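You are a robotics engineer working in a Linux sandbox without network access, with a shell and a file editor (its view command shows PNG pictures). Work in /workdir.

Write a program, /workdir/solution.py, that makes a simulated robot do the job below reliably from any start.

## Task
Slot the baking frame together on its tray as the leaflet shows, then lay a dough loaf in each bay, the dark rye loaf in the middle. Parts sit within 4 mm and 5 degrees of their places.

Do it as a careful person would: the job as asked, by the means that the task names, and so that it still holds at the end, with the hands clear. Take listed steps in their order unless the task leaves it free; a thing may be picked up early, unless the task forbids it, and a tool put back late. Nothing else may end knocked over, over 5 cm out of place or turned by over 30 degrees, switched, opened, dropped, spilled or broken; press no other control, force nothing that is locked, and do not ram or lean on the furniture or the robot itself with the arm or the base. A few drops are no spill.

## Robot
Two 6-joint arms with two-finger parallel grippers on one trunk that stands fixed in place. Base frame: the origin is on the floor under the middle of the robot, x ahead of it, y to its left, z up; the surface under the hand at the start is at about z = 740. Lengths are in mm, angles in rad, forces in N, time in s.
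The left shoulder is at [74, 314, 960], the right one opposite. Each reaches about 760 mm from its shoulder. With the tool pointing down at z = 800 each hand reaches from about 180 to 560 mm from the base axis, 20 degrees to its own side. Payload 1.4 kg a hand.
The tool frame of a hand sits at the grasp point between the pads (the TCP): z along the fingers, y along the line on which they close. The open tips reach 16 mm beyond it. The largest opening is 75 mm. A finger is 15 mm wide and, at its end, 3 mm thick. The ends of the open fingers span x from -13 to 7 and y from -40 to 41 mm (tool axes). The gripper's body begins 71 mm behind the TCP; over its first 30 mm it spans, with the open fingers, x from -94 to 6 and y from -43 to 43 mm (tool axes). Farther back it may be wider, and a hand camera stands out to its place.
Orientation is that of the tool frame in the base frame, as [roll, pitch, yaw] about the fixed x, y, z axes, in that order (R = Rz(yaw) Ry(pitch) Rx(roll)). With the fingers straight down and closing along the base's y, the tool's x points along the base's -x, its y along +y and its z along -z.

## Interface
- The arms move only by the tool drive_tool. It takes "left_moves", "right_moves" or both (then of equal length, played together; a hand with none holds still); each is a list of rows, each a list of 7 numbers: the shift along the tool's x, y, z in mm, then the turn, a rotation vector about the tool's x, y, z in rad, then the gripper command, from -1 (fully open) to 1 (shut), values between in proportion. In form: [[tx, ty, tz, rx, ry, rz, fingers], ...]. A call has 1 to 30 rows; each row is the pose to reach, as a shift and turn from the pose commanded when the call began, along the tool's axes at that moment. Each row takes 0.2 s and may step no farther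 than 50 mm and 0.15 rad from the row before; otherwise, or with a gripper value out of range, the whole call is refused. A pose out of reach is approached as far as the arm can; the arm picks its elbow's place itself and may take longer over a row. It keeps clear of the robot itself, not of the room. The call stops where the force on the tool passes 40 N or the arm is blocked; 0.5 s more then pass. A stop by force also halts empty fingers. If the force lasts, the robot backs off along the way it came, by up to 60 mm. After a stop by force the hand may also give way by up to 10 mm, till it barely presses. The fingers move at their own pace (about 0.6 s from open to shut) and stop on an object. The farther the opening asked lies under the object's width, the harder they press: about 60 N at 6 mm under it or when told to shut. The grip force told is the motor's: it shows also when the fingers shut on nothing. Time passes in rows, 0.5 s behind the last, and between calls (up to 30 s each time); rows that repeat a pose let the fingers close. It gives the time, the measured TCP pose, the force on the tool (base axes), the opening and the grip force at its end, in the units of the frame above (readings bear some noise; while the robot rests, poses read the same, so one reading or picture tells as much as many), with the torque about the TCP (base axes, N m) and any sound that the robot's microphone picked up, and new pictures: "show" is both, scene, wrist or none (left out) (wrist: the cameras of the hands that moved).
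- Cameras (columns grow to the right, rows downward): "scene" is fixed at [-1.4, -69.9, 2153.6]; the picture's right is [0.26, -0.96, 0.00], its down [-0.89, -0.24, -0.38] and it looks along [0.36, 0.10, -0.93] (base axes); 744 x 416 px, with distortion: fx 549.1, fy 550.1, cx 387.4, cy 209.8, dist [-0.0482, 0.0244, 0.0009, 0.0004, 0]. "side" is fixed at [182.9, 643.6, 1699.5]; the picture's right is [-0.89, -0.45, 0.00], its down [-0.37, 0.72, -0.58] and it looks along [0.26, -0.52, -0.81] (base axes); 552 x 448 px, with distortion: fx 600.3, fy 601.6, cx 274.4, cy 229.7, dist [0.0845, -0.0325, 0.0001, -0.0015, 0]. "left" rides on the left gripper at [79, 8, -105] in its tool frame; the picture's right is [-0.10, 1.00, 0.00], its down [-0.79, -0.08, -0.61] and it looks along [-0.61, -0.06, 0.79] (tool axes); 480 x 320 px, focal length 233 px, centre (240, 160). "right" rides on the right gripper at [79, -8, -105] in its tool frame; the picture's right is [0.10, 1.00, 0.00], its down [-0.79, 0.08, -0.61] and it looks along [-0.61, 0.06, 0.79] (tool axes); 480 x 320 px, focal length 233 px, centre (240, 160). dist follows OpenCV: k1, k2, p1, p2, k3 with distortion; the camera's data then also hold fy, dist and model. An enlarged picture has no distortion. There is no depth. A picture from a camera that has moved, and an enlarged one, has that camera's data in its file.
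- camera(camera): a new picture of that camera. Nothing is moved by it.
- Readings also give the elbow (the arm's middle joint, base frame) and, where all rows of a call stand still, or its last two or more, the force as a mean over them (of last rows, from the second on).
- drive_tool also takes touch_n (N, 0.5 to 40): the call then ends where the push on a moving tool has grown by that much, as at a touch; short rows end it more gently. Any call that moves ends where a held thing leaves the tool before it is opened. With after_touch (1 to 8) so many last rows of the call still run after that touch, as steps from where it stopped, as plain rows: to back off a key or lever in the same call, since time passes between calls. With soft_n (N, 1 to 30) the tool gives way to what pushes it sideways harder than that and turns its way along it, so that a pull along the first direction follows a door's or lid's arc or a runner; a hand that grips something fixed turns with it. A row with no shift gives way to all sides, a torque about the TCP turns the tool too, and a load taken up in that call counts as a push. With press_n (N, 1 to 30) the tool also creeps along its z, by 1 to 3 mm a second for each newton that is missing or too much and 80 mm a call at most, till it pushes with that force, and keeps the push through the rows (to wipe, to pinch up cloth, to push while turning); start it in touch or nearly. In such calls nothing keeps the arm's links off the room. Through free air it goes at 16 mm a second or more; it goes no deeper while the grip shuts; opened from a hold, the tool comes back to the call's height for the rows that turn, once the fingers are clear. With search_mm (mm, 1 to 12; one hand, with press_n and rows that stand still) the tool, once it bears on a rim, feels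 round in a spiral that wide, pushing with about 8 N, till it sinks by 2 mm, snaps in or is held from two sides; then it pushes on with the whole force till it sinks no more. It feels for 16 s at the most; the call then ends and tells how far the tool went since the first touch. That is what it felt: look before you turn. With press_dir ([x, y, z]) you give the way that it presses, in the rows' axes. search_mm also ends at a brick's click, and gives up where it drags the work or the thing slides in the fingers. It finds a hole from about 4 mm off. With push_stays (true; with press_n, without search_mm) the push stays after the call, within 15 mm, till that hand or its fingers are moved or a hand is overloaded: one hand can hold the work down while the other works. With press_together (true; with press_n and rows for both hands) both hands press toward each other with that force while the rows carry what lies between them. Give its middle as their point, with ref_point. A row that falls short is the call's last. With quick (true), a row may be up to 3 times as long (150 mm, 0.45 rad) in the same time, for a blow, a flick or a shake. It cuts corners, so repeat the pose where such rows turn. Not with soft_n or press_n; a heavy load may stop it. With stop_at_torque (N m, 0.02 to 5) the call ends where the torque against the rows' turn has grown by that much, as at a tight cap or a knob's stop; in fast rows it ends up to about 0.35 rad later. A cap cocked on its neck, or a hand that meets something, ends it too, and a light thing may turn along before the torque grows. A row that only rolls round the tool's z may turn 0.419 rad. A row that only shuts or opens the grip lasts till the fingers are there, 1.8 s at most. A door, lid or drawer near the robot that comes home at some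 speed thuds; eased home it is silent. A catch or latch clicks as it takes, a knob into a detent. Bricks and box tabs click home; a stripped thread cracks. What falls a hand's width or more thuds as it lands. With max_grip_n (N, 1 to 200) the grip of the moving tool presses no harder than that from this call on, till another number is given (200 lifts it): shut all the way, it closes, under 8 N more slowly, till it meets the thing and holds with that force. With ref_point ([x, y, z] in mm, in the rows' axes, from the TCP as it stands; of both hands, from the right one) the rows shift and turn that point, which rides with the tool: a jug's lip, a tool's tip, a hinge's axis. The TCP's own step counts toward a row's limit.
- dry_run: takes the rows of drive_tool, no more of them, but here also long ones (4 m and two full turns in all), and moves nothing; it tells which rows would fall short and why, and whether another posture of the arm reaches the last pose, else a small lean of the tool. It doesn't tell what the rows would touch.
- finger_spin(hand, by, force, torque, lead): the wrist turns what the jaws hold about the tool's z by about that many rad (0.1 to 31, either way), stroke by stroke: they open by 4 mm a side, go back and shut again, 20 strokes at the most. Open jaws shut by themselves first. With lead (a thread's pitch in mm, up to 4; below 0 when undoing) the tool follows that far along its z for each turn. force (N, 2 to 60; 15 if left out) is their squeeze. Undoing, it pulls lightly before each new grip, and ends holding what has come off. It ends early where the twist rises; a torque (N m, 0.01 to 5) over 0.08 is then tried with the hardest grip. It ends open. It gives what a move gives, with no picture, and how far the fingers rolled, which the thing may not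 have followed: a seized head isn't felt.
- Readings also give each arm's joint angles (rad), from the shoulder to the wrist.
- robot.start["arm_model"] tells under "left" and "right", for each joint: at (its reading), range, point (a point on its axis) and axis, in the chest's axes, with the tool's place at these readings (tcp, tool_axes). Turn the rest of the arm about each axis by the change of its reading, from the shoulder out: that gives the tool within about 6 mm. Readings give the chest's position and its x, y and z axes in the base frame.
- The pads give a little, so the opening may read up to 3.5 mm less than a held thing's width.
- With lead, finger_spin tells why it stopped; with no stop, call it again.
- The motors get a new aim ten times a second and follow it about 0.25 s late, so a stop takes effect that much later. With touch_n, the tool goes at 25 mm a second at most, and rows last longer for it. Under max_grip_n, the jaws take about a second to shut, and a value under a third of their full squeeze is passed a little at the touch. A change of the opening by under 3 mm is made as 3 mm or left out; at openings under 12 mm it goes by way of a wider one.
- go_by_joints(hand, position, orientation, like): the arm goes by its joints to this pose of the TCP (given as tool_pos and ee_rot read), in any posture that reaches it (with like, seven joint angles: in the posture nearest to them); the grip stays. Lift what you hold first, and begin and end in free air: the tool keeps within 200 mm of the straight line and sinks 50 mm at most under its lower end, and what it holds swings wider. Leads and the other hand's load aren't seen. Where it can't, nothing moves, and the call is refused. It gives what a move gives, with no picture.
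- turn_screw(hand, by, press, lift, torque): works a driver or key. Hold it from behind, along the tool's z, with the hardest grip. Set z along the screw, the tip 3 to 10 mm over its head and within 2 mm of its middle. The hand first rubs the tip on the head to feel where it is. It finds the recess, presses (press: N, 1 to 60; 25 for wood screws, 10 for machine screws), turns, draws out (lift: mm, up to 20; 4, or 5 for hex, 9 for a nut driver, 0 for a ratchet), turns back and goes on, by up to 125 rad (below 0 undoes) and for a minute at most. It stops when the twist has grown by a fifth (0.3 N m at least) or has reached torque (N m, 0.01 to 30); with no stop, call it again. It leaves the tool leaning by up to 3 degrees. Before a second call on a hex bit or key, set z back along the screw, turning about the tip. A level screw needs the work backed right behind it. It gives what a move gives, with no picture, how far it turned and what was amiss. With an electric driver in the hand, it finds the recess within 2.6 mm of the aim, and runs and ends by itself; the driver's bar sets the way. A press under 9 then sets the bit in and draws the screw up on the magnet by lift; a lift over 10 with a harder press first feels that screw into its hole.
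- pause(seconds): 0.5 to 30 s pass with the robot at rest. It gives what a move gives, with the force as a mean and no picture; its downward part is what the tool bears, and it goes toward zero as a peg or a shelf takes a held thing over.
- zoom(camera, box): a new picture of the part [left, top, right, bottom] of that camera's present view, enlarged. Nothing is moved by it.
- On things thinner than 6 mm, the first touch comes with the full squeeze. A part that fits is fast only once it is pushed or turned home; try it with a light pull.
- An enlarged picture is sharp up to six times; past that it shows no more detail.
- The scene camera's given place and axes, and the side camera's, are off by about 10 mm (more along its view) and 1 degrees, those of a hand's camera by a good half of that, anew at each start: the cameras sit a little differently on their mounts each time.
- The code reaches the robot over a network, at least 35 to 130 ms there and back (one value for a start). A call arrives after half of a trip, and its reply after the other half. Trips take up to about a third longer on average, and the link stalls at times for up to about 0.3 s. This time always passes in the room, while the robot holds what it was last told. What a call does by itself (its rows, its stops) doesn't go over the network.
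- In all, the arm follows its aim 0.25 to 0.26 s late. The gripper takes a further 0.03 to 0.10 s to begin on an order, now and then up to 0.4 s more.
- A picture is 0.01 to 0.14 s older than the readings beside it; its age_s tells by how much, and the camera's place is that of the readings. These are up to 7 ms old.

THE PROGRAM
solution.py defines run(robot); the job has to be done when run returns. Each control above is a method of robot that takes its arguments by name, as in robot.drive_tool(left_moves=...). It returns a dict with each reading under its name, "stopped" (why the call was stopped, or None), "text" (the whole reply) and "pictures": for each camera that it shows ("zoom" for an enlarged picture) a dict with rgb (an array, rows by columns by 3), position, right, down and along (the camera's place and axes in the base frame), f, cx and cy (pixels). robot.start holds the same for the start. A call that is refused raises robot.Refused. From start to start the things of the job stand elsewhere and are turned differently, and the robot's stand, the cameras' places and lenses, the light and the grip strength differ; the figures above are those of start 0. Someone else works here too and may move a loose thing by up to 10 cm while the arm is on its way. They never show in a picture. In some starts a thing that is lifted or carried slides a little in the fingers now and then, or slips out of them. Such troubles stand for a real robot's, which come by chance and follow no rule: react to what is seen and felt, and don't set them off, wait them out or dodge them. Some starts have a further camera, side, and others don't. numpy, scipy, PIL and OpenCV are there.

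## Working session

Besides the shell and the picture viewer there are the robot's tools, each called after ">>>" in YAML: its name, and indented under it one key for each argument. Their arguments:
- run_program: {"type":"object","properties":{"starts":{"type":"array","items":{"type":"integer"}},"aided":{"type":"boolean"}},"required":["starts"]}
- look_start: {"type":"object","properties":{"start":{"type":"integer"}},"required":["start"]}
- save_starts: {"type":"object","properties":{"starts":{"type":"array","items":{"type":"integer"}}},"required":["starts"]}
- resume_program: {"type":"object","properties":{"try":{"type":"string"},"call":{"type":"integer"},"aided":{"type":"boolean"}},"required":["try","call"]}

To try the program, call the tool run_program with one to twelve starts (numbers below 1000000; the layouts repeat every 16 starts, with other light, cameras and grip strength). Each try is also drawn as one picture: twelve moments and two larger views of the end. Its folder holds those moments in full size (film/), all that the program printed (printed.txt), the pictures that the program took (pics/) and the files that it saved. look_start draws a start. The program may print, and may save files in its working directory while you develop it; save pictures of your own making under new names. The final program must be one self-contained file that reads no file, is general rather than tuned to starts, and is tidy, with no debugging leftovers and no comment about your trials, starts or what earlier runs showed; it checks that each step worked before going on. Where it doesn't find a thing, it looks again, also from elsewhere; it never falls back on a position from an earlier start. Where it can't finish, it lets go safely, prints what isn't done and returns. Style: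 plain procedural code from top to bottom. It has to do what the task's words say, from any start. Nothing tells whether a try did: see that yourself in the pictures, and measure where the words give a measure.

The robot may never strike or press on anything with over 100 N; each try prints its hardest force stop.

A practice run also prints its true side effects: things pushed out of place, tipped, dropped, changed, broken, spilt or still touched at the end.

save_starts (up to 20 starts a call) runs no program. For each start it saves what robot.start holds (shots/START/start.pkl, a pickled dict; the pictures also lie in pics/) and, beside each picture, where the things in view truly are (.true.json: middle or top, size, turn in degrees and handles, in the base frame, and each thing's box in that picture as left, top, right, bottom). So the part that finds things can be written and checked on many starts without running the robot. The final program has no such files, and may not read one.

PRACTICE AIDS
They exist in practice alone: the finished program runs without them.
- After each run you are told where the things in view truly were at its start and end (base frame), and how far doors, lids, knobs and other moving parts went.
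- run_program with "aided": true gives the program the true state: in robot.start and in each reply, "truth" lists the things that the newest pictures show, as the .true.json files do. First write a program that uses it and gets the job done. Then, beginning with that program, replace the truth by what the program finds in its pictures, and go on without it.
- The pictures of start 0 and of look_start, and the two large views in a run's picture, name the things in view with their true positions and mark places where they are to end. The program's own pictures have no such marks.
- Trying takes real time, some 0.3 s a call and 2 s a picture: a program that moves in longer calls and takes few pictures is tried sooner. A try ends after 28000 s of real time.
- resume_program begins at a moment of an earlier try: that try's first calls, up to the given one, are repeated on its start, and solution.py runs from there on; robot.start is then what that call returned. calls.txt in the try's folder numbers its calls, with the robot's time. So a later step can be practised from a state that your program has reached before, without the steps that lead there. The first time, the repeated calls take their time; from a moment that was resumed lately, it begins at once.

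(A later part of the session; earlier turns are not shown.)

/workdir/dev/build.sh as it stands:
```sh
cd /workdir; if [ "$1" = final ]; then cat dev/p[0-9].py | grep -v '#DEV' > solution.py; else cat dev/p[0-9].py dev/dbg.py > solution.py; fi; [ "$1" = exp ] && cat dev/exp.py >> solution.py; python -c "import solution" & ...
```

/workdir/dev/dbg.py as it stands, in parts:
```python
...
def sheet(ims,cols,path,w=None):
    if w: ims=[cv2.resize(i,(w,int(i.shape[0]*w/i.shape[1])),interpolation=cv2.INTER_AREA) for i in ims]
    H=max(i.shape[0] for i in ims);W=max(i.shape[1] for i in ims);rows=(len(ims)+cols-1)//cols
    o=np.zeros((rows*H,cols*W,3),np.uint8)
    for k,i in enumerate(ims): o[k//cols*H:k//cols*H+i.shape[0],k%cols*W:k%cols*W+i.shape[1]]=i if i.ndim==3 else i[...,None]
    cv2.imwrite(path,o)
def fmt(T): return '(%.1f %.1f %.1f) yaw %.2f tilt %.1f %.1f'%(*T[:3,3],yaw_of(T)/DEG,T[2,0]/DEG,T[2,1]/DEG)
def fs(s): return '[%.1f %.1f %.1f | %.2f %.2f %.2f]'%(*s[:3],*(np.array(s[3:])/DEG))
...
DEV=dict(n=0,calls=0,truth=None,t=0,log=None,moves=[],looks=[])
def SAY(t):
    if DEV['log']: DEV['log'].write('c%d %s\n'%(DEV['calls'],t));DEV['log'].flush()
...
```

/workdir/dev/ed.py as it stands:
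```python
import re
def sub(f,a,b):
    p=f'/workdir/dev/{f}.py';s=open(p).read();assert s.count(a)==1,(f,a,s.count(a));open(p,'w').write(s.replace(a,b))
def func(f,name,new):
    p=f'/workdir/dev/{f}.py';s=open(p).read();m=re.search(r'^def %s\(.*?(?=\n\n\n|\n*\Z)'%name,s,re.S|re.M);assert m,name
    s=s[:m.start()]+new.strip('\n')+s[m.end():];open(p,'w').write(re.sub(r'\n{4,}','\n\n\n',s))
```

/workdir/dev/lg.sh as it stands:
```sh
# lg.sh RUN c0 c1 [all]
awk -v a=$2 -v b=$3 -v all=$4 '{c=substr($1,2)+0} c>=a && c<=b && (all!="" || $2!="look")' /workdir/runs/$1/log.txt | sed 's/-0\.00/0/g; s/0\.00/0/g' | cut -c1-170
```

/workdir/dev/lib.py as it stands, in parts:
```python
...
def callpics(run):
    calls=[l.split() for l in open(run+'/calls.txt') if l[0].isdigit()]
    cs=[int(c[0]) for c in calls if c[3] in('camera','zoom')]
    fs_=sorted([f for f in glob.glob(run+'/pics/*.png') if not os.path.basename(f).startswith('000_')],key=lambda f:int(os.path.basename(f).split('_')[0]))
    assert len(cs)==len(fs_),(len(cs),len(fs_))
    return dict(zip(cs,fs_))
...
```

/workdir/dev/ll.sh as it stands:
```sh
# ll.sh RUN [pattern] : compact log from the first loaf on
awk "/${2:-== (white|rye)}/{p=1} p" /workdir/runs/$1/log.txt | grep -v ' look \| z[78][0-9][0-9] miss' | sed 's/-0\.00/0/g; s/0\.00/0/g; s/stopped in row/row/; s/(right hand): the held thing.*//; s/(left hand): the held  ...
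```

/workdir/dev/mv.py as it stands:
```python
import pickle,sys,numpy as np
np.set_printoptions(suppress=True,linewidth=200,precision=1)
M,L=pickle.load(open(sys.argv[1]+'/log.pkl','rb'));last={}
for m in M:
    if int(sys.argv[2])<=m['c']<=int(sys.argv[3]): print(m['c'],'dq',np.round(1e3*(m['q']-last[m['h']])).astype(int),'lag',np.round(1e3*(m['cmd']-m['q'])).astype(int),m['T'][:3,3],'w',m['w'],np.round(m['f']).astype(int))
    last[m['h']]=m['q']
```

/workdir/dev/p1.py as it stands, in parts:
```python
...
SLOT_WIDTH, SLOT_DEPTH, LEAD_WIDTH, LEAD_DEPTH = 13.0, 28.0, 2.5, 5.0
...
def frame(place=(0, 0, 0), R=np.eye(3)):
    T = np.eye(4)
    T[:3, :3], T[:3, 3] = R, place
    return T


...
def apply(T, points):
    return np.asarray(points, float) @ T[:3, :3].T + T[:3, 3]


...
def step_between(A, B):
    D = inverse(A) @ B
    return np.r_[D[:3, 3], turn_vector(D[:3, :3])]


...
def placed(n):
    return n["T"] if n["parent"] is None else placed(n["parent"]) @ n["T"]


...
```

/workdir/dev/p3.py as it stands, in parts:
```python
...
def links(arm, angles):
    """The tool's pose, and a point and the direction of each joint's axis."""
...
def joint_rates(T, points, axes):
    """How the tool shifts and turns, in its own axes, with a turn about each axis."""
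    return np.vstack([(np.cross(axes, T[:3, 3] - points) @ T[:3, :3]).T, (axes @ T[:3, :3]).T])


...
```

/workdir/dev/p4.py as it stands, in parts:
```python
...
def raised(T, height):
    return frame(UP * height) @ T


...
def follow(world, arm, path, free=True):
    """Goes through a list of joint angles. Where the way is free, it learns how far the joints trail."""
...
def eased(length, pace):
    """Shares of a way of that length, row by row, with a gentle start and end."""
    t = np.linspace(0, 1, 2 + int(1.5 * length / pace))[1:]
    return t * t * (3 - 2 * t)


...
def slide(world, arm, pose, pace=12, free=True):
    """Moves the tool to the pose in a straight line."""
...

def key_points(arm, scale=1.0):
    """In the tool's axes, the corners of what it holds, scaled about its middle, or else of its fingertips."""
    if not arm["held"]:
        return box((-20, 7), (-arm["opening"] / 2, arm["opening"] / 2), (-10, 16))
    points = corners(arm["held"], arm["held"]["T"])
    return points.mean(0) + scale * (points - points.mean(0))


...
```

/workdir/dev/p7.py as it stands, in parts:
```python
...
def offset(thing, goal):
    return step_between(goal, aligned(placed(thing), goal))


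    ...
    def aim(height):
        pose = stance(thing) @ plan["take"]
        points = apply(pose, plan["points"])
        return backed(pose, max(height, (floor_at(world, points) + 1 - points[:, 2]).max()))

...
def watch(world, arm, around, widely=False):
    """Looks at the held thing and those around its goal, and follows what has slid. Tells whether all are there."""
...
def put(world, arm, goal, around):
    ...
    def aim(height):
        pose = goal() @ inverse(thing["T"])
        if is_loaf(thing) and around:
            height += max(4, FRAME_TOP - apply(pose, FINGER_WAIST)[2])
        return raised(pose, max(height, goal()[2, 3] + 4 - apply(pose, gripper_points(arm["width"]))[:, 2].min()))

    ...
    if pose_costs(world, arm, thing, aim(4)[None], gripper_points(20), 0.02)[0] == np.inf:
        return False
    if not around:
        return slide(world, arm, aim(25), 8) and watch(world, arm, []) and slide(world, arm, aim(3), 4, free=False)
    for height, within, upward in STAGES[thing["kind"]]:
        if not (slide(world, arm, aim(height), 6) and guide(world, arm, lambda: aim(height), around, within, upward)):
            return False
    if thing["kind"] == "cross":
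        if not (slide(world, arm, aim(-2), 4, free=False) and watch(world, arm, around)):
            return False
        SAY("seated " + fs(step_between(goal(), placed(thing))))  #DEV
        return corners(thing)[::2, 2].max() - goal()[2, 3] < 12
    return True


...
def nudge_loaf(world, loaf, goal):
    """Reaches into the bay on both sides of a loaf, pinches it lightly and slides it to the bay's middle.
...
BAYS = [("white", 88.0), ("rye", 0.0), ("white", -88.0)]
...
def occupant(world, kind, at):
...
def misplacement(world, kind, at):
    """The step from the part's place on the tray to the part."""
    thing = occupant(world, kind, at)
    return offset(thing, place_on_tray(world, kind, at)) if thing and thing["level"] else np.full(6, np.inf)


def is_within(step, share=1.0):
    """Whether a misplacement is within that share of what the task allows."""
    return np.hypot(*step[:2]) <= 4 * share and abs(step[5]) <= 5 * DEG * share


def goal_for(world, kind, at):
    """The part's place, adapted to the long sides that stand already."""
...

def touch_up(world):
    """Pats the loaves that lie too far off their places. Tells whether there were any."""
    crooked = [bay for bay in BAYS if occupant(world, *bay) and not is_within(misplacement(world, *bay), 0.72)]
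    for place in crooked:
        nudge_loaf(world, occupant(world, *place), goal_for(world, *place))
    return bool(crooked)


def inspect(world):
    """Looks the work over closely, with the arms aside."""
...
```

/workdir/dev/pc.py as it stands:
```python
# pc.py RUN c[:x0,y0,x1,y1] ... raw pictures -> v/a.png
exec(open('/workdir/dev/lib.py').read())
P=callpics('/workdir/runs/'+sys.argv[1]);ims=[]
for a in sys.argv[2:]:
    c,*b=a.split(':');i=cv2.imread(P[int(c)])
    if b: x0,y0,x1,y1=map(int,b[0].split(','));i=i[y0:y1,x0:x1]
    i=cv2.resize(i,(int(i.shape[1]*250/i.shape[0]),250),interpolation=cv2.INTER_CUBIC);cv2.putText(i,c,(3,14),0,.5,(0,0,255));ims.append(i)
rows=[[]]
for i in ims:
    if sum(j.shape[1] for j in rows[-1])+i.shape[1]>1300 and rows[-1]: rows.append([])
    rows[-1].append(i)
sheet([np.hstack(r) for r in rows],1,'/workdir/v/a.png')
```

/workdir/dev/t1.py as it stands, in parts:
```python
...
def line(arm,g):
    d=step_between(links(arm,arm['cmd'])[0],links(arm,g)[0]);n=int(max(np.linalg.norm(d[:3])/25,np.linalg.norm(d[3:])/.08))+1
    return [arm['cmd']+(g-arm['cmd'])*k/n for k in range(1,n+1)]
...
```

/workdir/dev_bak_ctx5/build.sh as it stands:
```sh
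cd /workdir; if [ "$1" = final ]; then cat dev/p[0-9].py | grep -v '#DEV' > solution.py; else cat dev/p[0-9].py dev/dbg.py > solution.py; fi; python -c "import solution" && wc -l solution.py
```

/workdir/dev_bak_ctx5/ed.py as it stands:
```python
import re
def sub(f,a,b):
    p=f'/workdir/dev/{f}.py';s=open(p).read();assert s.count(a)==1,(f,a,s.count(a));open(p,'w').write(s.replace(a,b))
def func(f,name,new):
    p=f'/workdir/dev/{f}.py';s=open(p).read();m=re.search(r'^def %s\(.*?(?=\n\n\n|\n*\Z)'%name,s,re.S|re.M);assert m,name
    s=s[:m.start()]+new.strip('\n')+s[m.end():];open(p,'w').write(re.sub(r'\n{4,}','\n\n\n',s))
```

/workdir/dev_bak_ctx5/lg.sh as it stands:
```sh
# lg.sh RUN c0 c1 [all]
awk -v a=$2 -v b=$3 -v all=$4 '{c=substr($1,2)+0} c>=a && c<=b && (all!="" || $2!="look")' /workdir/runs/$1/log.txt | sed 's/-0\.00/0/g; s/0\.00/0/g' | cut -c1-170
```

```bash
cd /workdir; for s in 107 59 43 27; do echo "--- $s"; sh dev/ll.sh 024_start$s '== rye' 420 | grep -v 'rye 0 X'; done; sh dev/ll.sh 022_start109 '==' 260
```

```text
--- 107

c37   detour R24(u-11 t-39) (240 -440 752.0) yaw 112.5; gm 1.4; in hand [0.6 0.1 0 | -0 -0.1 1.6] w45.4; left at [-2.5 -2.6 0.7 | -13.6 -0.1 -0.2]; rye in beam (217.6 -413.7 -45.3) yaw -67.7 tilt -0.4 12.8;
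c65   rye 0 R0(u4 t-0); gm 1.4; in hand [-0.7 0 0.8 | -0 -1.2 -0.1] w45.6; left at [0.4 1.9 0 | 0 0 2.3]; rye in beam (266.5 -83.4 -55.8) yaw -1.6 tilt -0.8 -0.0; FINAL l(inf inf inf) l(inf inf inf) c(inf inf inf) c(inf inf inf) c(inf inf inf) c(inf inf inf) w(inf inf inf) r(0.4 1.9 2.3) w(inf inf inf);

--- 59

c50   detour R21(u-11 t-39 l-6) (270 -410 752.0) yaw 22.5; gm 1.7; in hand [0.5 0 1.1 | -0 -0.4 -0.4] w44.7; left at [0.7 -1.9 1.1 | -2.7 -1.4 -1.1]; rye in beam (238.1 -422.2 -46.5) yaw 21.7 tilt 0.6 -2.5;
c79   rye 0 R0(u2 t-8); gm 1.2; in hand [1.4 0 1.8 | -0 1.9 -0.4] w45.2; stray tray 116/206 -> 183/207 [-0 5 -0 | 0 0 -0.1]; left at [-0.6 2.1 0 | 0 0 1.2]; rye in beam (267 -81.5 -56.7) yaw -2.4 tilt -0.8 0.0; FINAL l(inf inf inf) l(inf inf inf) c(inf inf inf) c(inf inf inf) c(inf inf inf) c(inf inf inf) w(inf inf inf) r(-0.6 2.1 1.2) w(inf inf inf);

--- 43

c37   detour R21(u-11 t-39 l-12) (270 -440 752.0) yaw 90; gm 10.1; SEARCH; rye in beam (117.5 -448.8 -55.3) yaw 2.1 tilt 3 3.6;
c64   detour R28(u-11 t-39) (270 -440 752.0) yaw 112.5; gm 1.0; in hand [0.8 -0.1 -0 | 0 -3.4 -0.9] w44.4; left at [-0.3 -0.7 -0.9 | -4.3 -0.5 -1.6]; rye in beam (226.3 -416.6 -47.4) yaw -69.3 tilt -0.8 3.7;
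c91   rye 0 R0(u4 t-0); gm 0.6; in hand [-0.6 0.1 0.3 | -0 -1.1 -0.8] w44.7; left at [-0.9 4 -0 | 0 0 -0.4]; rye in beam (268.6 -87.1 -54.8) yaw -4.6 tilt -0.6 -0.0; FINAL l(inf inf inf) l(inf inf inf) c(inf inf inf) c(inf inf inf) c(inf inf inf) c(inf inf inf) w(inf inf inf) r(-0.9 4 -0.5) w(inf inf inf);

--- 27

c51   detour R18(u-11 t-39) (270 -410 752.0) yaw 22.5; gm 1.4; in hand [2.1 -0 -1.2 | -0 -1 -0.4] w44.6; left at [2.2 -2.5 0.2 | -7.2 1.1 -0.5]; rye in beam (236.5 -409.9 -48.7) yaw 21.9 tilt -2.1 -6.8;
c79   rye 0 R0(u2 t-8); gm 1.4; in hand [0.8 -0.2 2.1 | 0 -1.1 -0.2] w46.0; left at [-5.1 1.1 -0 | 0 0 0.6]; rye in beam (270.3 -78.3 -57.4) yaw -2.7 tilt -1 0.1; FINAL l(inf inf inf) l(inf inf inf) c(inf inf inf) c(inf inf inf) c(inf inf inf) c(inf inf inf) w(inf inf inf) r(-5.1 1.1 0.6) w(inf inf inf);


c28   long -63.5 R0(u-0 t-0); gm 0.8; in hand [-0.3 0.2 0.7 | -0.2 0 0.0] w11.8; left at [0.2 0 -0 | 0 0 -0.0];
c65   long 63.5 R3(u-0 t8 l-12); gm 1.8; in hand [1.3 0.1 -0.3 | -0.3 -0.8 0.2] w11.8; left at [-1 -0.3 0 | 0 0 -0.3];
c101   cross -132 R1(u5 t16); gm 2.2; in hand [0.4 -0.1 1.3 | -0.1 -0.7 0.0] w11.5; stray cross 115/213 -> 187/199 [-3 -0 1.2 | 0 4.9 -0.1]; stray tray 126/262 -> 136/264 [-0.2 -1.4 -0 | 0 0 0.0]; stray long 66/415 -> 89/418 [0.5 2.1 0 | 0 0 -2.2]; PUT FAILED;
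c191   stand up long right 0.9 (340 0 859.0) yaw 157.5 tilt 0 40.5; gm 1.4; takeover 0.0; gm 1.6; set aside 7.4 (480 10 740.0) yaw 67.5; in hand [-1.3 0 -0.8 | 0.1 0.7 -0.5] w11.8; SEARCH; lost tray 0.4 124/281; found tray 0.7 0.8 (328.6 -120.3 740.0) yaw 92.3
c246   long -63.5 L2(u-0 t16); gm 2.2; in hand [-5.6 0 -2.2 | 0.3 4.5 -0.1] w11.5; left at [-0.4 0.9 0 | 0 0 -0.3];
c306   long 63.5 R0(u-0 t-0); gm 1.5; in hand [-0.6 0.4 0.4 | -0 0.4 0.0] w11.8; left at [0.5 0.2 -0 | 0 0 0.0];
c342   cross -132 R2(u40 t-8 l6); gm 2.3; in hand [-4.9 -0.2 4.2 | -0.1 4.1 -0.0] w11.5; seated [-0.4 -0.1 0.7 | 0 0.1 -0.1]; left at [-0.5 0.1 0 | 0 0 -0.2];
c388   cross -44 L5(u-15 t16); gm 1.8; in hand [1.6 -0.2 0.1 | 0 -0.1 -0.2] w11.5; seated [-0.3 0.3 -0.1 | 0 0 0.1]; left at [-0.2 0.7 -0 | 0 0 -0.0];
c450   cross 44 L0(u20 t-8); gm 1.6; in hand [0.2 -0.2 -0.2 | -0 0.2 -0.2] w11.5; seated [-0.3 -1 0.1 | -0.3 -0 0.1]; left at [-0.2 -0.6 -0 | 0 0 0.1];
c488   cross 132 L0(u20 t-8); gm 1.4; in hand [0.7 -0.1 -0.2 | 0 0.4 -0.0] w11.5; seated [0 0.2 0.3 | -0.1 -0 -0.0]; left at [0.1 -0.1 -0 | 0 0 0.0];
c530   drag R0(u20 t-0)[-2 -1.6 -0 | 0 0 0.0]; gm 0.8; inspect l(0.4 -1.9 0.5) l(0.5 -1.9 0.5) c(-3.2 -0.5 0.1) c(-2.7 -0.6 0.1) c(-2 -0.8 0.0) c(-0.6 -0.4 -0.1) w(inf inf inf) r(inf inf inf) w(inf inf in;
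c569   drag R0(u20 t-0)[-3.2 -0.5 0 | 0 0 0.0]; gm 1.5; inspect l(1.2 0.2 -0.1) l(1.7 0.2 -0.1) c(0.6 -0.7 -0.2) c(-0.2 -0.9 -0.2) c(-0.3 -1.1 -0.2) c(0.1 -1.3 -0.3) w(inf inf inf) r(inf inf inf) w(inf inf;
c612   white 88 R0(u6 t8); gm 1.1; in hand [2.4 -0 -1.6 | 0 -1.8 -0.5] w45.1; left at [0.7 -1 -0 | 0 0 -0.7];
c650   rye 0 R1(u1 t-16); gm 1.1; in hand [0.4 0 1.2 | 0 -0 0.9] w44.8; left at [-0.2 2.5 -0 | 0 0 -0.9];
c689   white -88 X;
c694   detour R8(u4 t-0 l-24) (360 -470 752.0) yaw 157.5; gm 0.7; in hand [-1.2 0.4 -0.8 | -0 -2.5 1.8] w45.1; left at [-1.5 1.2 1.2 | 3.9 1.8 -2.3];
c720   drag R0(u20 t-0)[0.1 -1.2 0 | -0 0 1.1]; gm 1.0; inspect l(0.8 -0.5 0.2) l(0.4 -0.6 0.1) c(-0.7 -0.3 -0.1) c(-1.1 -0.5 0.5) c(-0.8 -0.6 0.5) c(-0.6 -0.7 0.5) w(1.5 -2.7 -0.2) r(0.3 0.6 -1.1) w(inf i;
c769   white -88 R0(u4 t-0); gm 1.0; in hand [-2.2 -0 -0.9 | 0 1.5 0.0] w45.1; left at [-0.1 0.7 0 | 0 0 -0.4]; inspect l(0.7 -0.9 0.1) l(0.5 -1 0.1) c(-1.1 -0.1 0.1) c(-1.2 -0.9 -0.0) c(-1.3 -0.3 0.2) c(-1.1 -0.4 0.2) w(1 -2.6 -0.3) r(-0.1 0.7 -1.2) w(-0.5 -0
```

```bash
cd /workdir && sh dev/lg.sh 022_start109 95 150 1 | cut -c1-140; python dev/mv.py runs/022_start109 108 140 | cut -c1-150; python dev/pc.py 022_start109 $(python - <<'E'
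exec(open('dev/lib.py').read())
P=callpics('runs/022_start109');print(*[k for k in sorted(P) if 113<k<140])
E
)
```

```text
c95   look 493/511 572/634 255/315 r d[0.6 -0.6 -0.2 | 0.01 0.01 0.17]
c95 z748 miss 1.2 [-0.6 -0.2 0.8 | -0.12 -0.25 -0.27]
c101   look 471/504 651/712 339/369 r d[-0.6 0.8 -0.1 | -0.07 -0.08 -0.27] l:0.96
c101 left at [-1.0 -0.3 0.0 | 0 0 -0.34]
c101 == cross -132.0 R1(u5 t16)
c105   look 235/247 628/654 450/462 r d[-1.6 -1.8 0.6 | 0.54 0.30 0] c:0.97
c107   look 492/503 r d[1.3 0.3 0.1 | 0.03 -0.01 -0.11]
c113   look 496/511 r d[0.1 -0.2 -0.2 | -0.01 0.08 0.01]
c116 grip miss 2.2
c122   look 550/601 536/596 320/341 r d[1.7 0.4 0.1 | 0.02 0.08 -0.03] c:0.95
c122 in hand [0.4 -0.1 1.3 | -0.16 -0.77 0.06] w11.5
c128   look 537/590 522/571 308/344 r d[0.0 0.1 -0.3 | -0.02 0.01 0.12]
c128 z804 miss 1.0 [0.7 0.3 -0.0 | 0.03 -0.06 -0.25]
c134   look 519/576 483/529 329/367 r d[0.1 -0.3 0.1 | -0.02 0.05 0.02]
c134 z777 miss 1.0 [0.4 0.5 -0.6 | 0.21 -0.25 -0.28]
c138   look 399/566 185/519 183/358 r d[-1.0 -0.5 -0.1 | 0.02 -0.01 0.04]
c138 stray cross 115/213 -> 187/199 [-3.0 -0.0 1.2 | 0.01 4.91 -0.10]
c138 stray tray 126/262 -> 136/264 [-0.2 -1.4 -0.0 | 0 0 0.05]
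c138 stray long 66/415 -> 89/418 [0.5 2.1 0.0 | 0.01 0 -2.27]
c138 PUT FAILED
c145   look 271/517 241/588 146/350 r d[0.4 -0.3 0.3 | 0 0.03 0.07] c:0.95
c145 stray tray 115/220 -> 122/219 [-1.1 1.5 0.0 | 0 0 0.76]
c145 stray long 8/452 -> 4/454 [0.0 -2.8 0.0 | 0 0 -0.20]
c145 stray long 1/210 -> 39/240 [0.1 -9.2 0.0 | 0 0 1.64]
c145 PUT FAILED
c149   look 281/524 246/591 147/341 r d[0.3 -0.1 0.2 | -0.03 0.01 0.10] c:0.96
c149 stray tray 121/225 -> 123/223 [-1.0 1.7 0.0 | 0 0 0.74]
c149 stray long 5/450 -> 20/449 [3.9 2.8 0.0 | 0 0 -0.76]
c149 stray long 2/201 -> 40/236 [0.2 -9.2 0.0 | 0 0 1.68]
c149 PUT FAILED
c149 set aside 2.6 (363.7 106.6 740.0) yaw 169.74 tilt 0.0 0.0
108 dq [  1  -2  15 -11 -16  -2] lag [  1 -10 -18  11 -14 -17] [346.8 109.5 814.3] w 27.7 [ 4  6 -1]
109 dq [  0 -35   0  -2  -2   0] lag [  2 -20  -3   2 -14  -4] [349.5 113.8 830.2] w 27.7 [5 9 0]
110 dq [ 2 14  2 -2  2 16] lag [ 0 31 -6  1 -5 13] [348.5 111.6 823.8] w 27.7 [-1 -1  2]
111 dq [ 1  1  4 -5  0 -2] lag [ 1 36 -8  5 -3 -1] [347.9 111.8 822.2] w 27.7 [ 1 -2  3]
112 dq [-22  83  36 -99  12  12] lag [ -6  26   7 -11  14   9] [355.2 107.2 773.8] w 27.7 [-2  0  2]
114 dq [  3  -1  -3   3 -17 -12] lag [ -1  -4 -38  25 -12 -10] [357.1 106.5 774.7] w 27.7 [ 1  0 -2]
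115 dq [  1   0 -14  16  -2   0] lag [  2  -5 -24   9 -15  -3] [357.1 106.7 777.8] w 27.7 [-2 -5 -3]
116 dq [ 1 -1 -2 -4 -2  2] lag [  2  -4 -23   3 -15  -5] [357.7 107.7 778.7] w 27.7 [ 0  0 -2]
117 dq [ 0  0 -2  0  0 -2] lag [  2  -4 -20   3 -15  -3] [358.1 108.3 779.2] w 11.5 [-3 -7  0]
118 dq [  -2  -85 -302  365    0    4] lag [ -1  -9 -33   9  -3   8] [356.9 107.6 894.6] w 11.5 [ 2  2 -2]
119 dq [ -761 -1075  1613  -682   224   968] lag [ -3 -19  12 -17   6  11] [ 326.8 -253.3  884.6] w 11.5 [5 2 0]
123 dq [   5   95  107 -196   -4   -5] lag [  2   9   9 -14 -12 -13] [ 325.2 -252.7  840.5] w 11.5 [1 1 2]
124 dq [ 0 -6  0  2 -3  0] lag [  1 -20  -4  -5 -14  -2] [ 325.5 -253.1  841.4] w 11.5 [ 3  0 -3]
125 dq [-2 -6  0 -1  1  2] lag [  3 -22  -5  -2  -4  -4] [ 326.4 -253.2  842.8] w 11.5 [ 2  1 -3]
129 dq [   3   85   50 -126    1    2] lag [  2   8  15 -21   7  12] [ 326.2 -252.3  815.3] w 11.5 [ 0 -1  3]
130 dq [ 0 -1  2 -3 -5  0] lag [  0  -3  -5 -18 -12  -2] [ 326.2 -253.1  815. ] w 11.5 [ 0 -1 -1]
131 dq [ 0 -1  0 -2  0  0] lag [  0  -2  -3 -19  -3  -2] [ 326.7 -252.9  815.2] w 11.5 [-1 -1  0]
135 dq [   2   83   46 -139    1    3] lag [  1  50  27 -64  10  12] [ 328.  -252.6  789.6] w 11.5 [-6 -2 18]
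139 dq [  -6 -258 -231  492    0    5] lag [ -1 -18 -20   6   8  10] [ 327.8 -253.4  891.7] w 11.5 [ 1 -1 -5]
```

View /workdir/v/a.png

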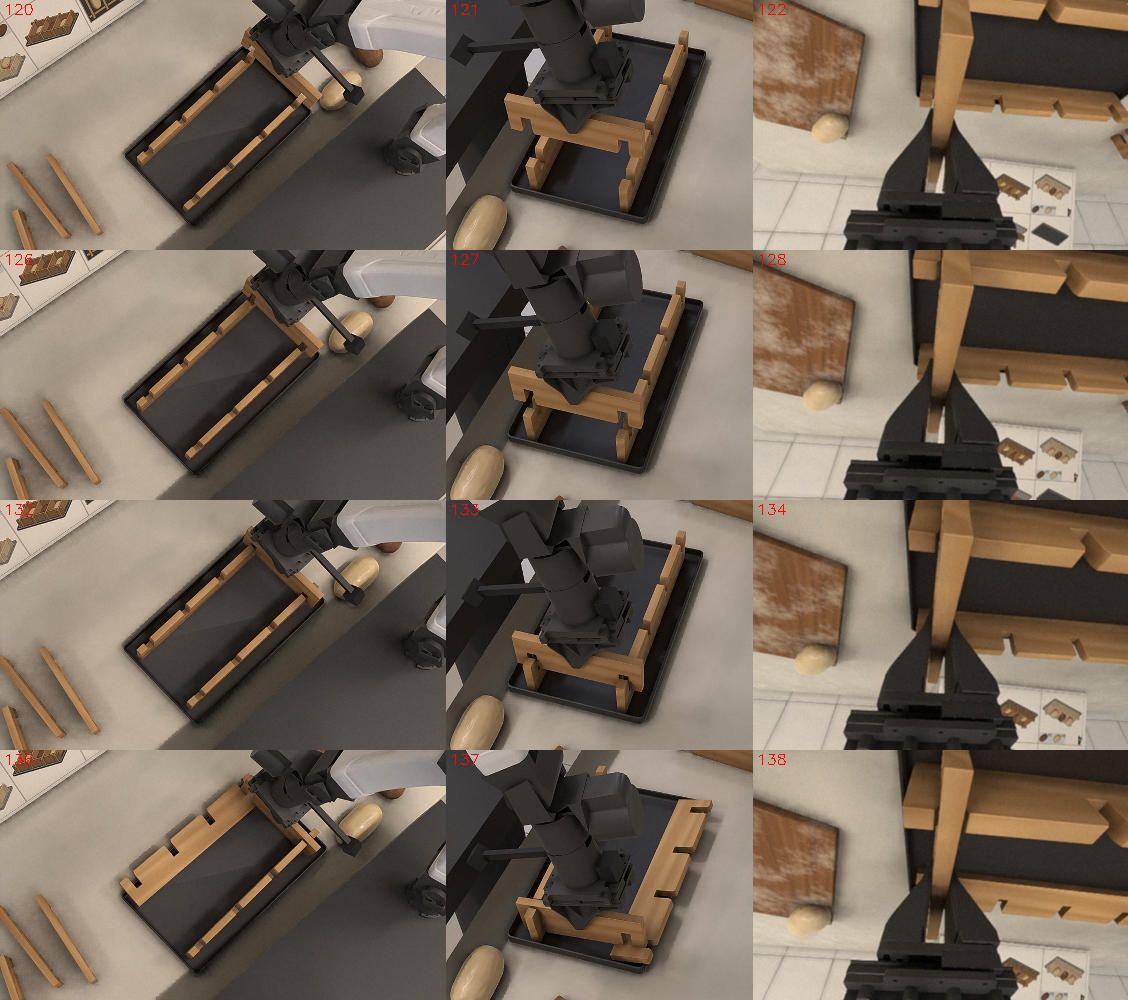

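```bash
cd /workdir && grep -h "tray\|examined" runs/022_start109/log.txt | cut -c1-110 | head -14; python - <<'E'
exec(open('dev/lib.py').read())
M,L=pickle.load(open('runs/022_start109/log.pkl','rb'))
for l in L:
    if l['c'] in(128,134,138):
        print(l['c']); 
        for k,T,h in l['things']:
            if k in('tray','long') or h: print('  ',k,fmt(T))
P=callpics('runs/022_start109')
a=[cv2.imread(P[c]) for c in (133,137,132,136)]
print([i.shape for i in a])
sheet([cv2.resize(a[0][230:440,90:420],None,fx=1.8,fy=1.8,interpolation=cv2.INTER_CUBIC),cv2.resize(a[1][230:440,90:420],None,fx=1.8,fy=1.8,interpolation=cv2.INTER_CUBIC),cv2.imread(P[134]),cv2.imread(P[138])],2,'v/a.png')
E
```

```text
c6 found tray 0.74 0.52 (340.9 -127.5 740.0) yaw 92.39 tilt -0.0 -0.0
c138 stray cross 115/213 -> 187/199 [-3.0 -0.0 1.2 | 0.01 4.91 -0.10]
c138 stray tray 126/262 -> 136/264 [-0.2 -1.4 -0.0 | 0.00 -0.00 0.05]
c138 stray long 66/415 -> 89/418 [0.5 2.1 0.0 | 0.01 -0.00 -2.27]
c145 stray tray 115/220 -> 122/219 [-1.1 1.5 0.0 | -0.00 -0.00 0.76]
c145 stray long 8/452 -> 4/454 [0.0 -2.8 0.0 | 0.00 0.00 -0.20]
c145 stray long 1/210 -> 39/240 [0.1 -9.2 0.0 | 0.00 0.00 1.64]
c149 stray tray 121/225 -> 123/223 [-1.0 1.7 0.0 | -0.00 -0.00 0.74]
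c149 stray long 5/450 -> 20/449 [3.9 2.8 0.0 | 0.00 0.00 -0.76]
c149 stray long 2/201 -> 40/236 [0.2 -9.2 0.0 | 0.00 0.00 1.68]
c176 examined white 153/176 (231.3 -362.3 738.9) yaw 92.63 tilt 0.2 1.5
c183 examined long 728/748 (382.2 -117.6 751.0) yaw 90.22 tilt 0.4 55.0
c191 examined long 521/564 (269.0 -123.8 744.7) yaw 93.23 tilt 0.0 0.1
c246 lost tray 0.43 124/281
128
   tray (326.6 -119.8 740.0) yaw 92.22 tilt 0.0 0.0
   long (263.7 -123.5 744.0) yaw 91.97 tilt -0.0 -0.0
   long (390.7 -118.0 744.0) yaw 92.30 tilt -0.0 -0.0
   cross (331.4 -253.0 805.0) yaw -177.81 tilt 0.1 0.0
134
   tray (326.6 -119.7 740.0) yaw 92.21 tilt 0.0 0.0
   long (263.6 -123.8 744.0) yaw 91.98 tilt -0.0 -0.0
   long (390.7 -118.0 744.0) yaw 92.31 tilt -0.0 -0.0
   cross (331.8 -253.3 777.4) yaw -177.68 tilt 0.2 0.2
138
   tray (326.7 -119.9 740.0) yaw 92.26 tilt 0.0 0.0
   long (263.8 -123.2 744.0) yaw 92.51 tilt -0.0 -0.0
   long (390.7 -118.0 744.0) yaw 92.31 tilt -0.0 -0.0
   cross (334.2 -253.0 752.0) yaw -177.38 tilt -1.1 0.1
[(449, 552, 3), (449, 552, 3), (417, 744, 3), (417, 744, 3)]
```

View /workdir/v/a.png

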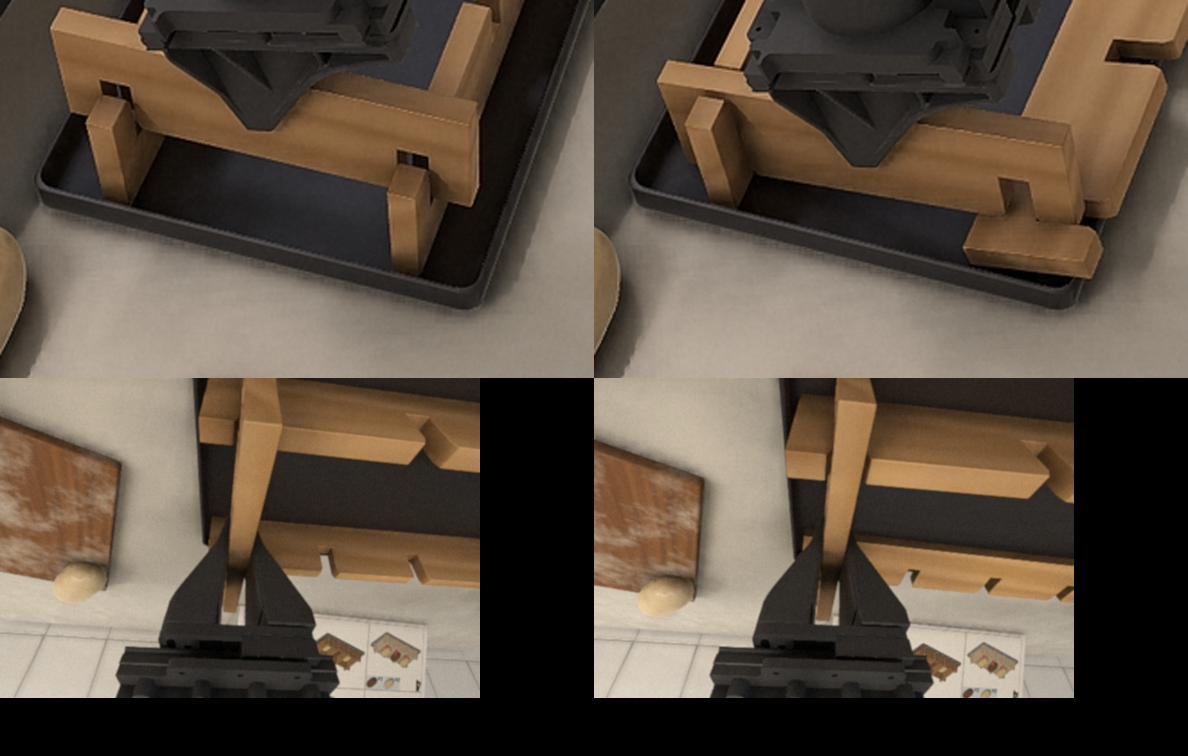

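```bash
cd /workdir && python - <<'E'
exec(open('dev/ed.py').read())
sub('p4','''def key_points(arm, scale=1.0):''','''def dip(world, arm, pose):
    """Lowers the held thing's foot a little way with the elbow at rest, whose jerks would throw it off its line."""
    T, points, axes = links(arm, arm["angles"])
    point = arm["held"]["T"][:3, 3]
    rates = joint_rates(frame(apply(T, point)), points, axes) * np.outer((1, 1, 1, 20, 20, 20), (1, 1, 0, 1, 1, 1))
    shift = apply(pose, point) - apply(arm["tool"]["T"], point)
    step = np.linalg.pinv(rates)[:, :3] @ shift
    return follow(world, arm, [arm["angles"] + share * step for share in eased(np.linalg.norm(shift), 4)], free=False)


def key_points(arm, scale=1.0):''')
sub('p7','''        if not (slide(world, arm, aim(-2), 4, free=False) and watch(world, arm, around)):
            return False
''','''        if not dip(world, arm, aim(SLOT_DEPTH - 11)):
            return False
        SAY("dipped " + fs(step_between(raised(goal(), SLOT_DEPTH - 11), placed(thing))))  #DEV
        if not (slide(world, arm, aim(-2), 4, free=False) and watch(world, arm, around)):
            return False
''')
func('p7','touch_up','''
def touch_up(world):
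    """Pats the loaves that lie too far off their places and off the middle of their bays. Tells whether there were any."""
    crooked = [bay for bay in BAYS if occupant(world, *bay) and not is_within(misplacement(world, *bay), 0.72)
               and not is_within(offset(occupant(world, *bay), goal_for(world, *bay)), 0.3)]
    for place in crooked:
        nudge_loaf(world, occupant(world, *place), goal_for(world, *place))
    return bool(crooked)
''')
E
sh dev/build.sh
```

```text
2152 solution.py
```

>>> run_program:
  starts: [129,130,131,132,133,135,137,139]

```text
start 129: the program ran to its end; ended at 784 s after 493 calls; force stops 0; side effects: none; picture: runs/025_start129/film.png
truly, at the start (base frame, mm): frame baking tray middle [383.0, -108.0, 748.0], turned 87.0 degrees; long frame side middle [520.0, -115.0, 767.0], turned -93.0 degrees; long frame side middle [574.0, -4.0, 767.0], turned -92.0 degrees; frame cross board middle [338.0, 110.0, 767.0], turned -3.0 degrees; frame cross board middle [522.0, 191.0, 767.0], turned 3.0 degrees; frame cross board middle [405.0, 241.0, 767.0], turned -4.0 degrees; frame cross board middle [452.0, 332.0, 767.0], turned 26.0 degrees; rye dough loaf middle [285.0, -390.0, 765.0], turned 112.0 degrees; white dough loaf middle [482.0, -369.0, 771.0], turned -120.0 degrees; white dough loaf middle [626.0, -378.0, 765.0], turned 159.0 degrees; floured loaf board middle [454.0, -412.0, 746.0], turned -82.0 degrees
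truly, at the end (base frame, mm): frame baking tray middle [383.0, -108.0, 748.0], turned 87.0 degrees; long frame side middle [447.0, -110.0, 771.0], turned -93.0 degrees; long frame side middle [320.0, -105.0, 771.0], turned -93.0 degrees; frame cross board middle [375.0, -239.0, 772.0], turned -2.0 degrees; frame cross board middle [386.0, -64.0, 771.0], turned -2.0 degrees; frame cross board middle [381.0, -152.0, 772.0], turned -2.0 degrees; frame cross board middle [391.0, 24.0, 771.0], turned -2.0 degrees; rye dough loaf middle [382.0, -107.0, 763.0], turned 175.0 degrees; white dough loaf middle [387.0, -20.0, 763.0], turned 177.0 degrees; white dough loaf middle [378.0, -195.0, 763.0], turned 177.0 degrees; floured loaf board middle [454.0, -412.0, 746.0], turned -82.0 degrees
The frame is together and the loaves are in their bays.
calls 493 real 958

start 130: the program ran to its end; ended at 748 s after 490 calls; force stops 0; side effects: none; picture: runs/025_start130/film.png
truly, at the start (base frame, mm): frame baking tray middle [434.0, 6.0, 748.0], turned -87.0 degrees; long frame side middle [586.0, -40.0, 767.0], turned -96.0 degrees; long frame side middle [665.0, -44.0, 767.0], turned -77.0 degrees; frame cross board middle [525.0, 231.0, 767.0], turned -11.0 degrees; frame cross board middle [493.0, 283.0, 767.0], turned 6.0 degrees; frame cross board middle [489.0, 346.0, 767.0], turned -7.0 degrees; frame cross board middle [490.0, 427.0, 767.0], turned -22.0 degrees; rye dough loaf middle [411.0, -290.0, 771.0], turned 58.0 degrees; white dough loaf middle [530.0, -312.0, 771.0], turned -92.0 degrees; white dough loaf middle [712.0, -313.0, 759.0], turned 133.0 degrees; floured loaf board middle [530.0, -312.0, 746.0], turned -87.0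 degrees
truly, at the end (base frame, mm): frame baking tray middle [434.0, 6.0, 748.0], turned -87.0 degrees; long frame side middle [498.0, 8.0, 771.0], turned -87.0 degrees; long frame side middle [371.0, 3.0, 771.0], turned -87.0 degrees; frame cross board middle [429.0, 137.0, 771.0], turned 3.0 degrees; frame cross board middle [437.0, -39.0, 771.0], turned 2.0 degrees; frame cross board middle [440.0, -126.0, 771.0], turned 3.0 degrees; frame cross board middle [433.0, 49.0, 771.0], turned 3.0 degrees; rye dough loaf middle [433.0, 5.0, 763.0], turned 4.0 degrees; white dough loaf middle [428.0, 94.0, 763.0], turned -178.0 degrees; white dough loaf middle [438.0, -82.0, 763.0], turned -177.0 degrees
The frame is together and the loaves are in their bays.
calls 490 real 898

start 131: the program ran to its end; ended at 652 s after 415 calls; force stops 0; side effects: none; picture: runs/025_start131/film.png
truly, at the start (base frame, mm): frame baking tray middle [378.0, -137.0, 748.0], turned -82.0 degrees; long frame side middle [543.0, -104.0, 767.0], turned -87.0 degrees; long frame side middle [610.0, -64.0, 767.0], turned -82.0 degrees; frame cross board middle [481.0, 87.0, 767.0], turned 6.0 degrees; frame cross board middle [409.0, 145.0, 767.0], turned 4.0 degrees; frame cross board middle [413.0, 195.0, 767.0], turned 5.0 degrees; frame cross board middle [522.0, 265.0, 767.0], turned -22.0 degrees; rye dough loaf middle [297.0, -505.0, 767.0], turned 124.0 degrees; white dough loaf middle [416.0, -407.0, 771.0], turned 71.0 degrees; white dough loaf middle [594.0, -387.0, 768.0], turned -34.0 degrees; floured loaf board middle [446.0, -435.0, 746.0], turned -84.0 degrees
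truly, at the end (base frame, mm): frame baking tray middle [379.0, -137.0, 748.0], turned -82.0 degrees; long frame side middle [441.0, -129.0, 771.0], turned -82.0 degrees; long frame side middle [316.0, -147.0, 771.0], turned -82.0 degrees; frame cross board middle [397.0, -268.0, 772.0], turned 8.0 degrees; frame cross board middle [385.0, -182.0, 772.0], turned 8.0 degrees; frame cross board middle [372.0, -94.0, 771.0], turned 8.0 degrees; frame cross board middle [360.0, -7.0, 771.0], turned 8.0 degrees; rye dough loaf middle [379.0, -136.0, 763.0], turned -173.0 degrees; white dough loaf middle [366.0, -51.0, 763.0], turned 8.0 degrees; white dough loaf middle [390.0, -225.0, 763.0], turned 7.0 degrees; floured loaf board middle [446.0, -435.0, 746.0], turned -84.0 degrees
The frame is together and the loaves are in their bays.
calls 415 real 789

start 132: the program ran to its end; ended at 939 s after 552 calls; force stops 0; side effects: none; picture: runs/025_start132/film.png
truly, at the start (base frame, mm): frame baking tray middle [310.0, -40.0, 748.0], turned 86.0 degrees; long frame side middle [450.0, 12.0, 767.0], turned -92.0 degrees; long frame side middle [488.0, 128.0, 767.0], turned -89.0 degrees; frame cross board middle [250.0, 223.0, 767.0], turned 7.0 degrees; frame cross board middle [350.0, 295.0, 767.0], turned 0.0 degrees; frame cross board middle [372.0, 331.0, 767.0], turned 2.0 degrees; frame cross board middle [419.0, 402.0, 767.0], turned -20.0 degrees; rye dough loaf middle [249.0, -459.0, 766.0], turned 13.0 degrees; white dough loaf middle [354.0, -340.0, 771.0], turned -85.0 degrees; white dough loaf middle [466.0, -346.0, 771.0], turned 139.0 degrees; floured loaf board middle [354.0, -340.0, 746.0], turned -80.0 degrees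; baking frame leaflet middle [640.0, 24.0, 873.0], turned -87.0 degrees
truly, at the end (base frame, mm): frame baking tray middle [310.0, -40.0, 748.0], turned 86.0 degrees; long frame side middle [373.0, -43.0, 771.0], turned -94.0 degrees; long frame side middle [246.0, -34.0, 771.0], turned -94.0 degrees; frame cross board middle [300.0, -170.0, 772.0], turned -4.0 degrees; frame cross board middle [307.0, -82.0, 772.0], turned -4.0 degrees; frame cross board middle [313.0, 6.0, 771.0], turned -4.0 degrees; frame cross board middle [319.0, 93.0, 771.0], turned -4.0 degrees; rye dough loaf middle [311.0, -38.0, 763.0], turned -6.0 degrees; white dough loaf middle [303.0, -126.0, 763.0], turned -4.0 degrees; white dough loaf middle [315.0, 49.0, 763.0], turned 176.0 degrees; floured loaf board middle [354.0, -340.0, 746.0], turned -80.0 degrees
The frame is together and the loaves are in their bays.
calls 552 real 1067

start 133: the program ran to its end; ended at 638 s after 401 calls; force stops 0; side effects: none; picture: runs/025_start133/film.png
truly, at the start (base frame, mm): frame baking tray middle [415.0, -20.0, 748.0], turned -88.0 degrees; long frame side middle [549.0, -42.0, 767.0], turned -87.0 degrees; long frame side middle [629.0, -21.0, 767.0], turned -95.0 degrees; frame cross board middle [447.0, 189.0, 767.0], turned 6.0 degrees; frame cross board middle [392.0, 237.0, 767.0], turned 6.0 degrees; frame cross board middle [350.0, 284.0, 767.0], turned -6.0 degrees; frame cross board middle [588.0, 318.0, 767.0], turned 6.0 degrees; rye dough loaf middle [273.0, -378.0, 771.0], turned -68.0 degrees; white dough loaf middle [367.0, -387.0, 771.0], turned -60.0 degrees; white dough loaf middle [538.0, -321.0, 771.0], turned 61.0 degrees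; floured loaf board middle [408.0, -358.0, 746.0], turned -72.0 degrees
truly, at the end (base frame, mm): frame baking tray middle [415.0, -20.0, 748.0], turned -88.0 degrees; long frame side middle [479.0, -16.0, 771.0], turned -88.0 degrees; long frame side middle [352.0, -20.0, 771.0], turned -88.0 degrees; frame cross board middle [419.0, -150.0, 772.0], turned 2.0 degrees; frame cross board middle [416.0, -62.0, 772.0], turned 2.0 degrees; frame cross board middle [414.0, 26.0, 771.0], turned 2.0 degrees; frame cross board middle [411.0, 114.0, 771.0], turned 2.0 degrees; rye dough loaf middle [416.0, -19.0, 763.0], turned 1.0 degrees; white dough loaf middle [417.0, -106.0, 763.0], turned 2.0 degrees; white dough loaf middle [413.0, 69.0, 763.0], turned 1.0 degrees; floured loaf board middle [408.0, -358.0, 746.0], turned -72.0 degrees
The frame is together and the loaves are in their bays.
calls 401 real 784

start 135: the program ran to its end; ended at 860 s after 515 calls; force stops 0; side effects: none; picture: runs/025_start135/film.png
truly, at the start (base frame, mm): frame baking tray middle [373.0, -34.0, 748.0], turned 99.0 degrees; long frame side middle [548.0, -29.0, 767.0], turned -89.0 degrees; long frame side middle [592.0, 9.0, 767.0], turned -90.0 degrees; frame cross board middle [472.0, 168.0, 767.0], turned 0.0 degrees; frame cross board middle [504.0, 218.0, 767.0], turned -1.0 degrees; frame cross board middle [455.0, 285.0, 767.0], turned 3.0 degrees; frame cross board middle [408.0, 352.0, 767.0], turned -21.0 degrees; rye dough loaf middle [313.0, -433.0, 765.0], turned -123.0 degrees; white dough loaf middle [486.0, -382.0, 771.0], turned -95.0 degrees; white dough loaf middle [582.0, -447.0, 771.0], turned -79.0 degrees; floured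 loaf board middle [486.0, -382.0, 746.0], turned -90.0 degrees
truly, at the end (base frame, mm): frame baking tray middle [373.0, -34.0, 748.0], turned 99.0 degrees; long frame side middle [436.0, -23.0, 771.0], turned -81.0 degrees; long frame side middle [311.0, -44.0, 771.0], turned -81.0 degrees; frame cross board middle [395.0, -164.0, 771.0], turned 9.0 degrees; frame cross board middle [367.0, 10.0, 772.0], turned 9.0 degrees; frame cross board middle [381.0, -77.0, 772.0], turned 9.0 degrees; frame cross board middle [353.0, 96.0, 771.0], turned 9.0 degrees; rye dough loaf middle [375.0, -34.0, 763.0], turned -170.0 degrees; white dough loaf middle [360.0, 53.0, 763.0], turned -172.0 degrees; white dough loaf middle [386.0, -121.0, 763.0], turned 10.0 degrees; floured loaf board middle [486.0, -382.0, 746.0], turned -90.0 degrees
The frame is together and the loaves are in their bays.
calls 515 real 999

start 137: the program ran to its end; ended at 1155 s after 706 calls; force stops 0; side effects: none; picture: runs/025_start137/film.png
truly, at the start (base frame, mm): frame baking tray middle [492.0, 57.0, 748.0], turned -101.0 degrees; long frame side middle [659.0, 72.0, 767.0], turned -90.0 degrees; long frame side middle [704.0, 70.0, 767.0], turned -92.0 degrees; frame cross board middle [480.0, 270.0, 767.0], turned 0.0 degrees; frame cross board middle [557.0, 329.0, 767.0], turned -13.0 degrees; frame cross board middle [550.0, 382.0, 767.0], turned 3.0 degrees; frame cross board middle [470.0, 432.0, 767.0], turned 9.0 degrees; rye dough loaf middle [433.0, -232.0, 771.0], turned -126.0 degrees; white dough loaf middle [661.0, -195.0, 771.0], turned 7.0 degrees; white dough loaf middle [680.0, -320.0, 771.0], turned 17.0 degrees; floured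 loaf board middle [558.0, -260.0, 746.0], turned -98.0 degrees
truly, at the end (base frame, mm): frame baking tray middle [492.0, 57.0, 748.0], turned -101.0 degrees; long frame side middle [553.0, 42.0, 771.0], turned -101.0 degrees; long frame side middle [429.0, 67.0, 771.0], turned -101.0 degrees; frame cross board middle [483.0, 12.0, 771.0], turned -11.0 degrees; frame cross board middle [465.0, -75.0, 771.0], turned -11.0 degrees; frame cross board middle [517.0, 184.0, 771.0], turned -11.0 degrees; frame cross board middle [500.0, 98.0, 771.0], turned -11.0 degrees; rye dough loaf middle [487.0, 54.0, 763.0], turned 169.0 degrees; white dough loaf middle [509.0, 142.0, 763.0], turned -10.0 degrees; white dough loaf middle [475.0, -31.0, 763.0], turned -11.0 degrees
The frame is together and the loaves are in their bays.
calls 706 real 1289

start 139: the program ran to its end; ended at 1044 s after 694 calls; force stops 0; side effects: none; picture: runs/025_start139/film.png
truly, at the start (base frame, mm): frame baking tray middle [307.0, -78.0, 748.0], turned -93.0 degrees; long frame side middle [473.0, -95.0, 767.0], turned -81.0 degrees; long frame side middle [543.0, -47.0, 767.0], turned -89.0 degrees; frame cross board middle [304.0, 168.0, 767.0], turned 15.0 degrees; frame cross board middle [365.0, 231.0, 767.0], turned -9.0 degrees; frame cross board middle [341.0, 297.0, 767.0], turned -2.0 degrees; frame cross board middle [279.0, 385.0, 767.0], turned 37.0 degrees; rye dough loaf middle [162.0, -447.0, 759.0], turned 2.0 degrees; white dough loaf middle [309.0, -290.0, 766.0], turned -174.0 degrees; white dough loaf middle [447.0, -437.0, 771.0], turned 55.0 degrees; floured loaf board middle [344.0, -388.0, 746.0], turned -83.0 degrees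; baking frame leaflet middle [699.0, 18.0, 873.0], turned -83.0 degrees
truly, at the end (base frame, mm): frame baking tray middle [307.0, -78.0, 748.0], turned -93.0 degrees; long frame side middle [369.0, -82.0, 771.0], turned -93.0 degrees; long frame side middle [243.0, -75.0, 771.0], turned -93.0 degrees; frame cross board middle [299.0, -210.0, 771.0], turned -3.0 degrees; frame cross board middle [308.0, -35.0, 772.0], turned -3.0 degrees; frame cross board middle [304.0, -122.0, 772.0], turned -3.0 degrees; frame cross board middle [313.0, 53.0, 771.0], turned -3.0 degrees; rye dough loaf middle [303.0, -78.0, 763.0], turned -7.0 degrees; white dough loaf middle [300.0, -166.0, 763.0], turned 176.0 degrees; white dough loaf middle [311.0, 10.0, 763.0], turned -4.0 degrees; floured loaf board middle [346.0, -391.0, 746.0], turned -84.0 degrees
The frame is together and the loaves are in their bays.
calls 694 real 1302
```

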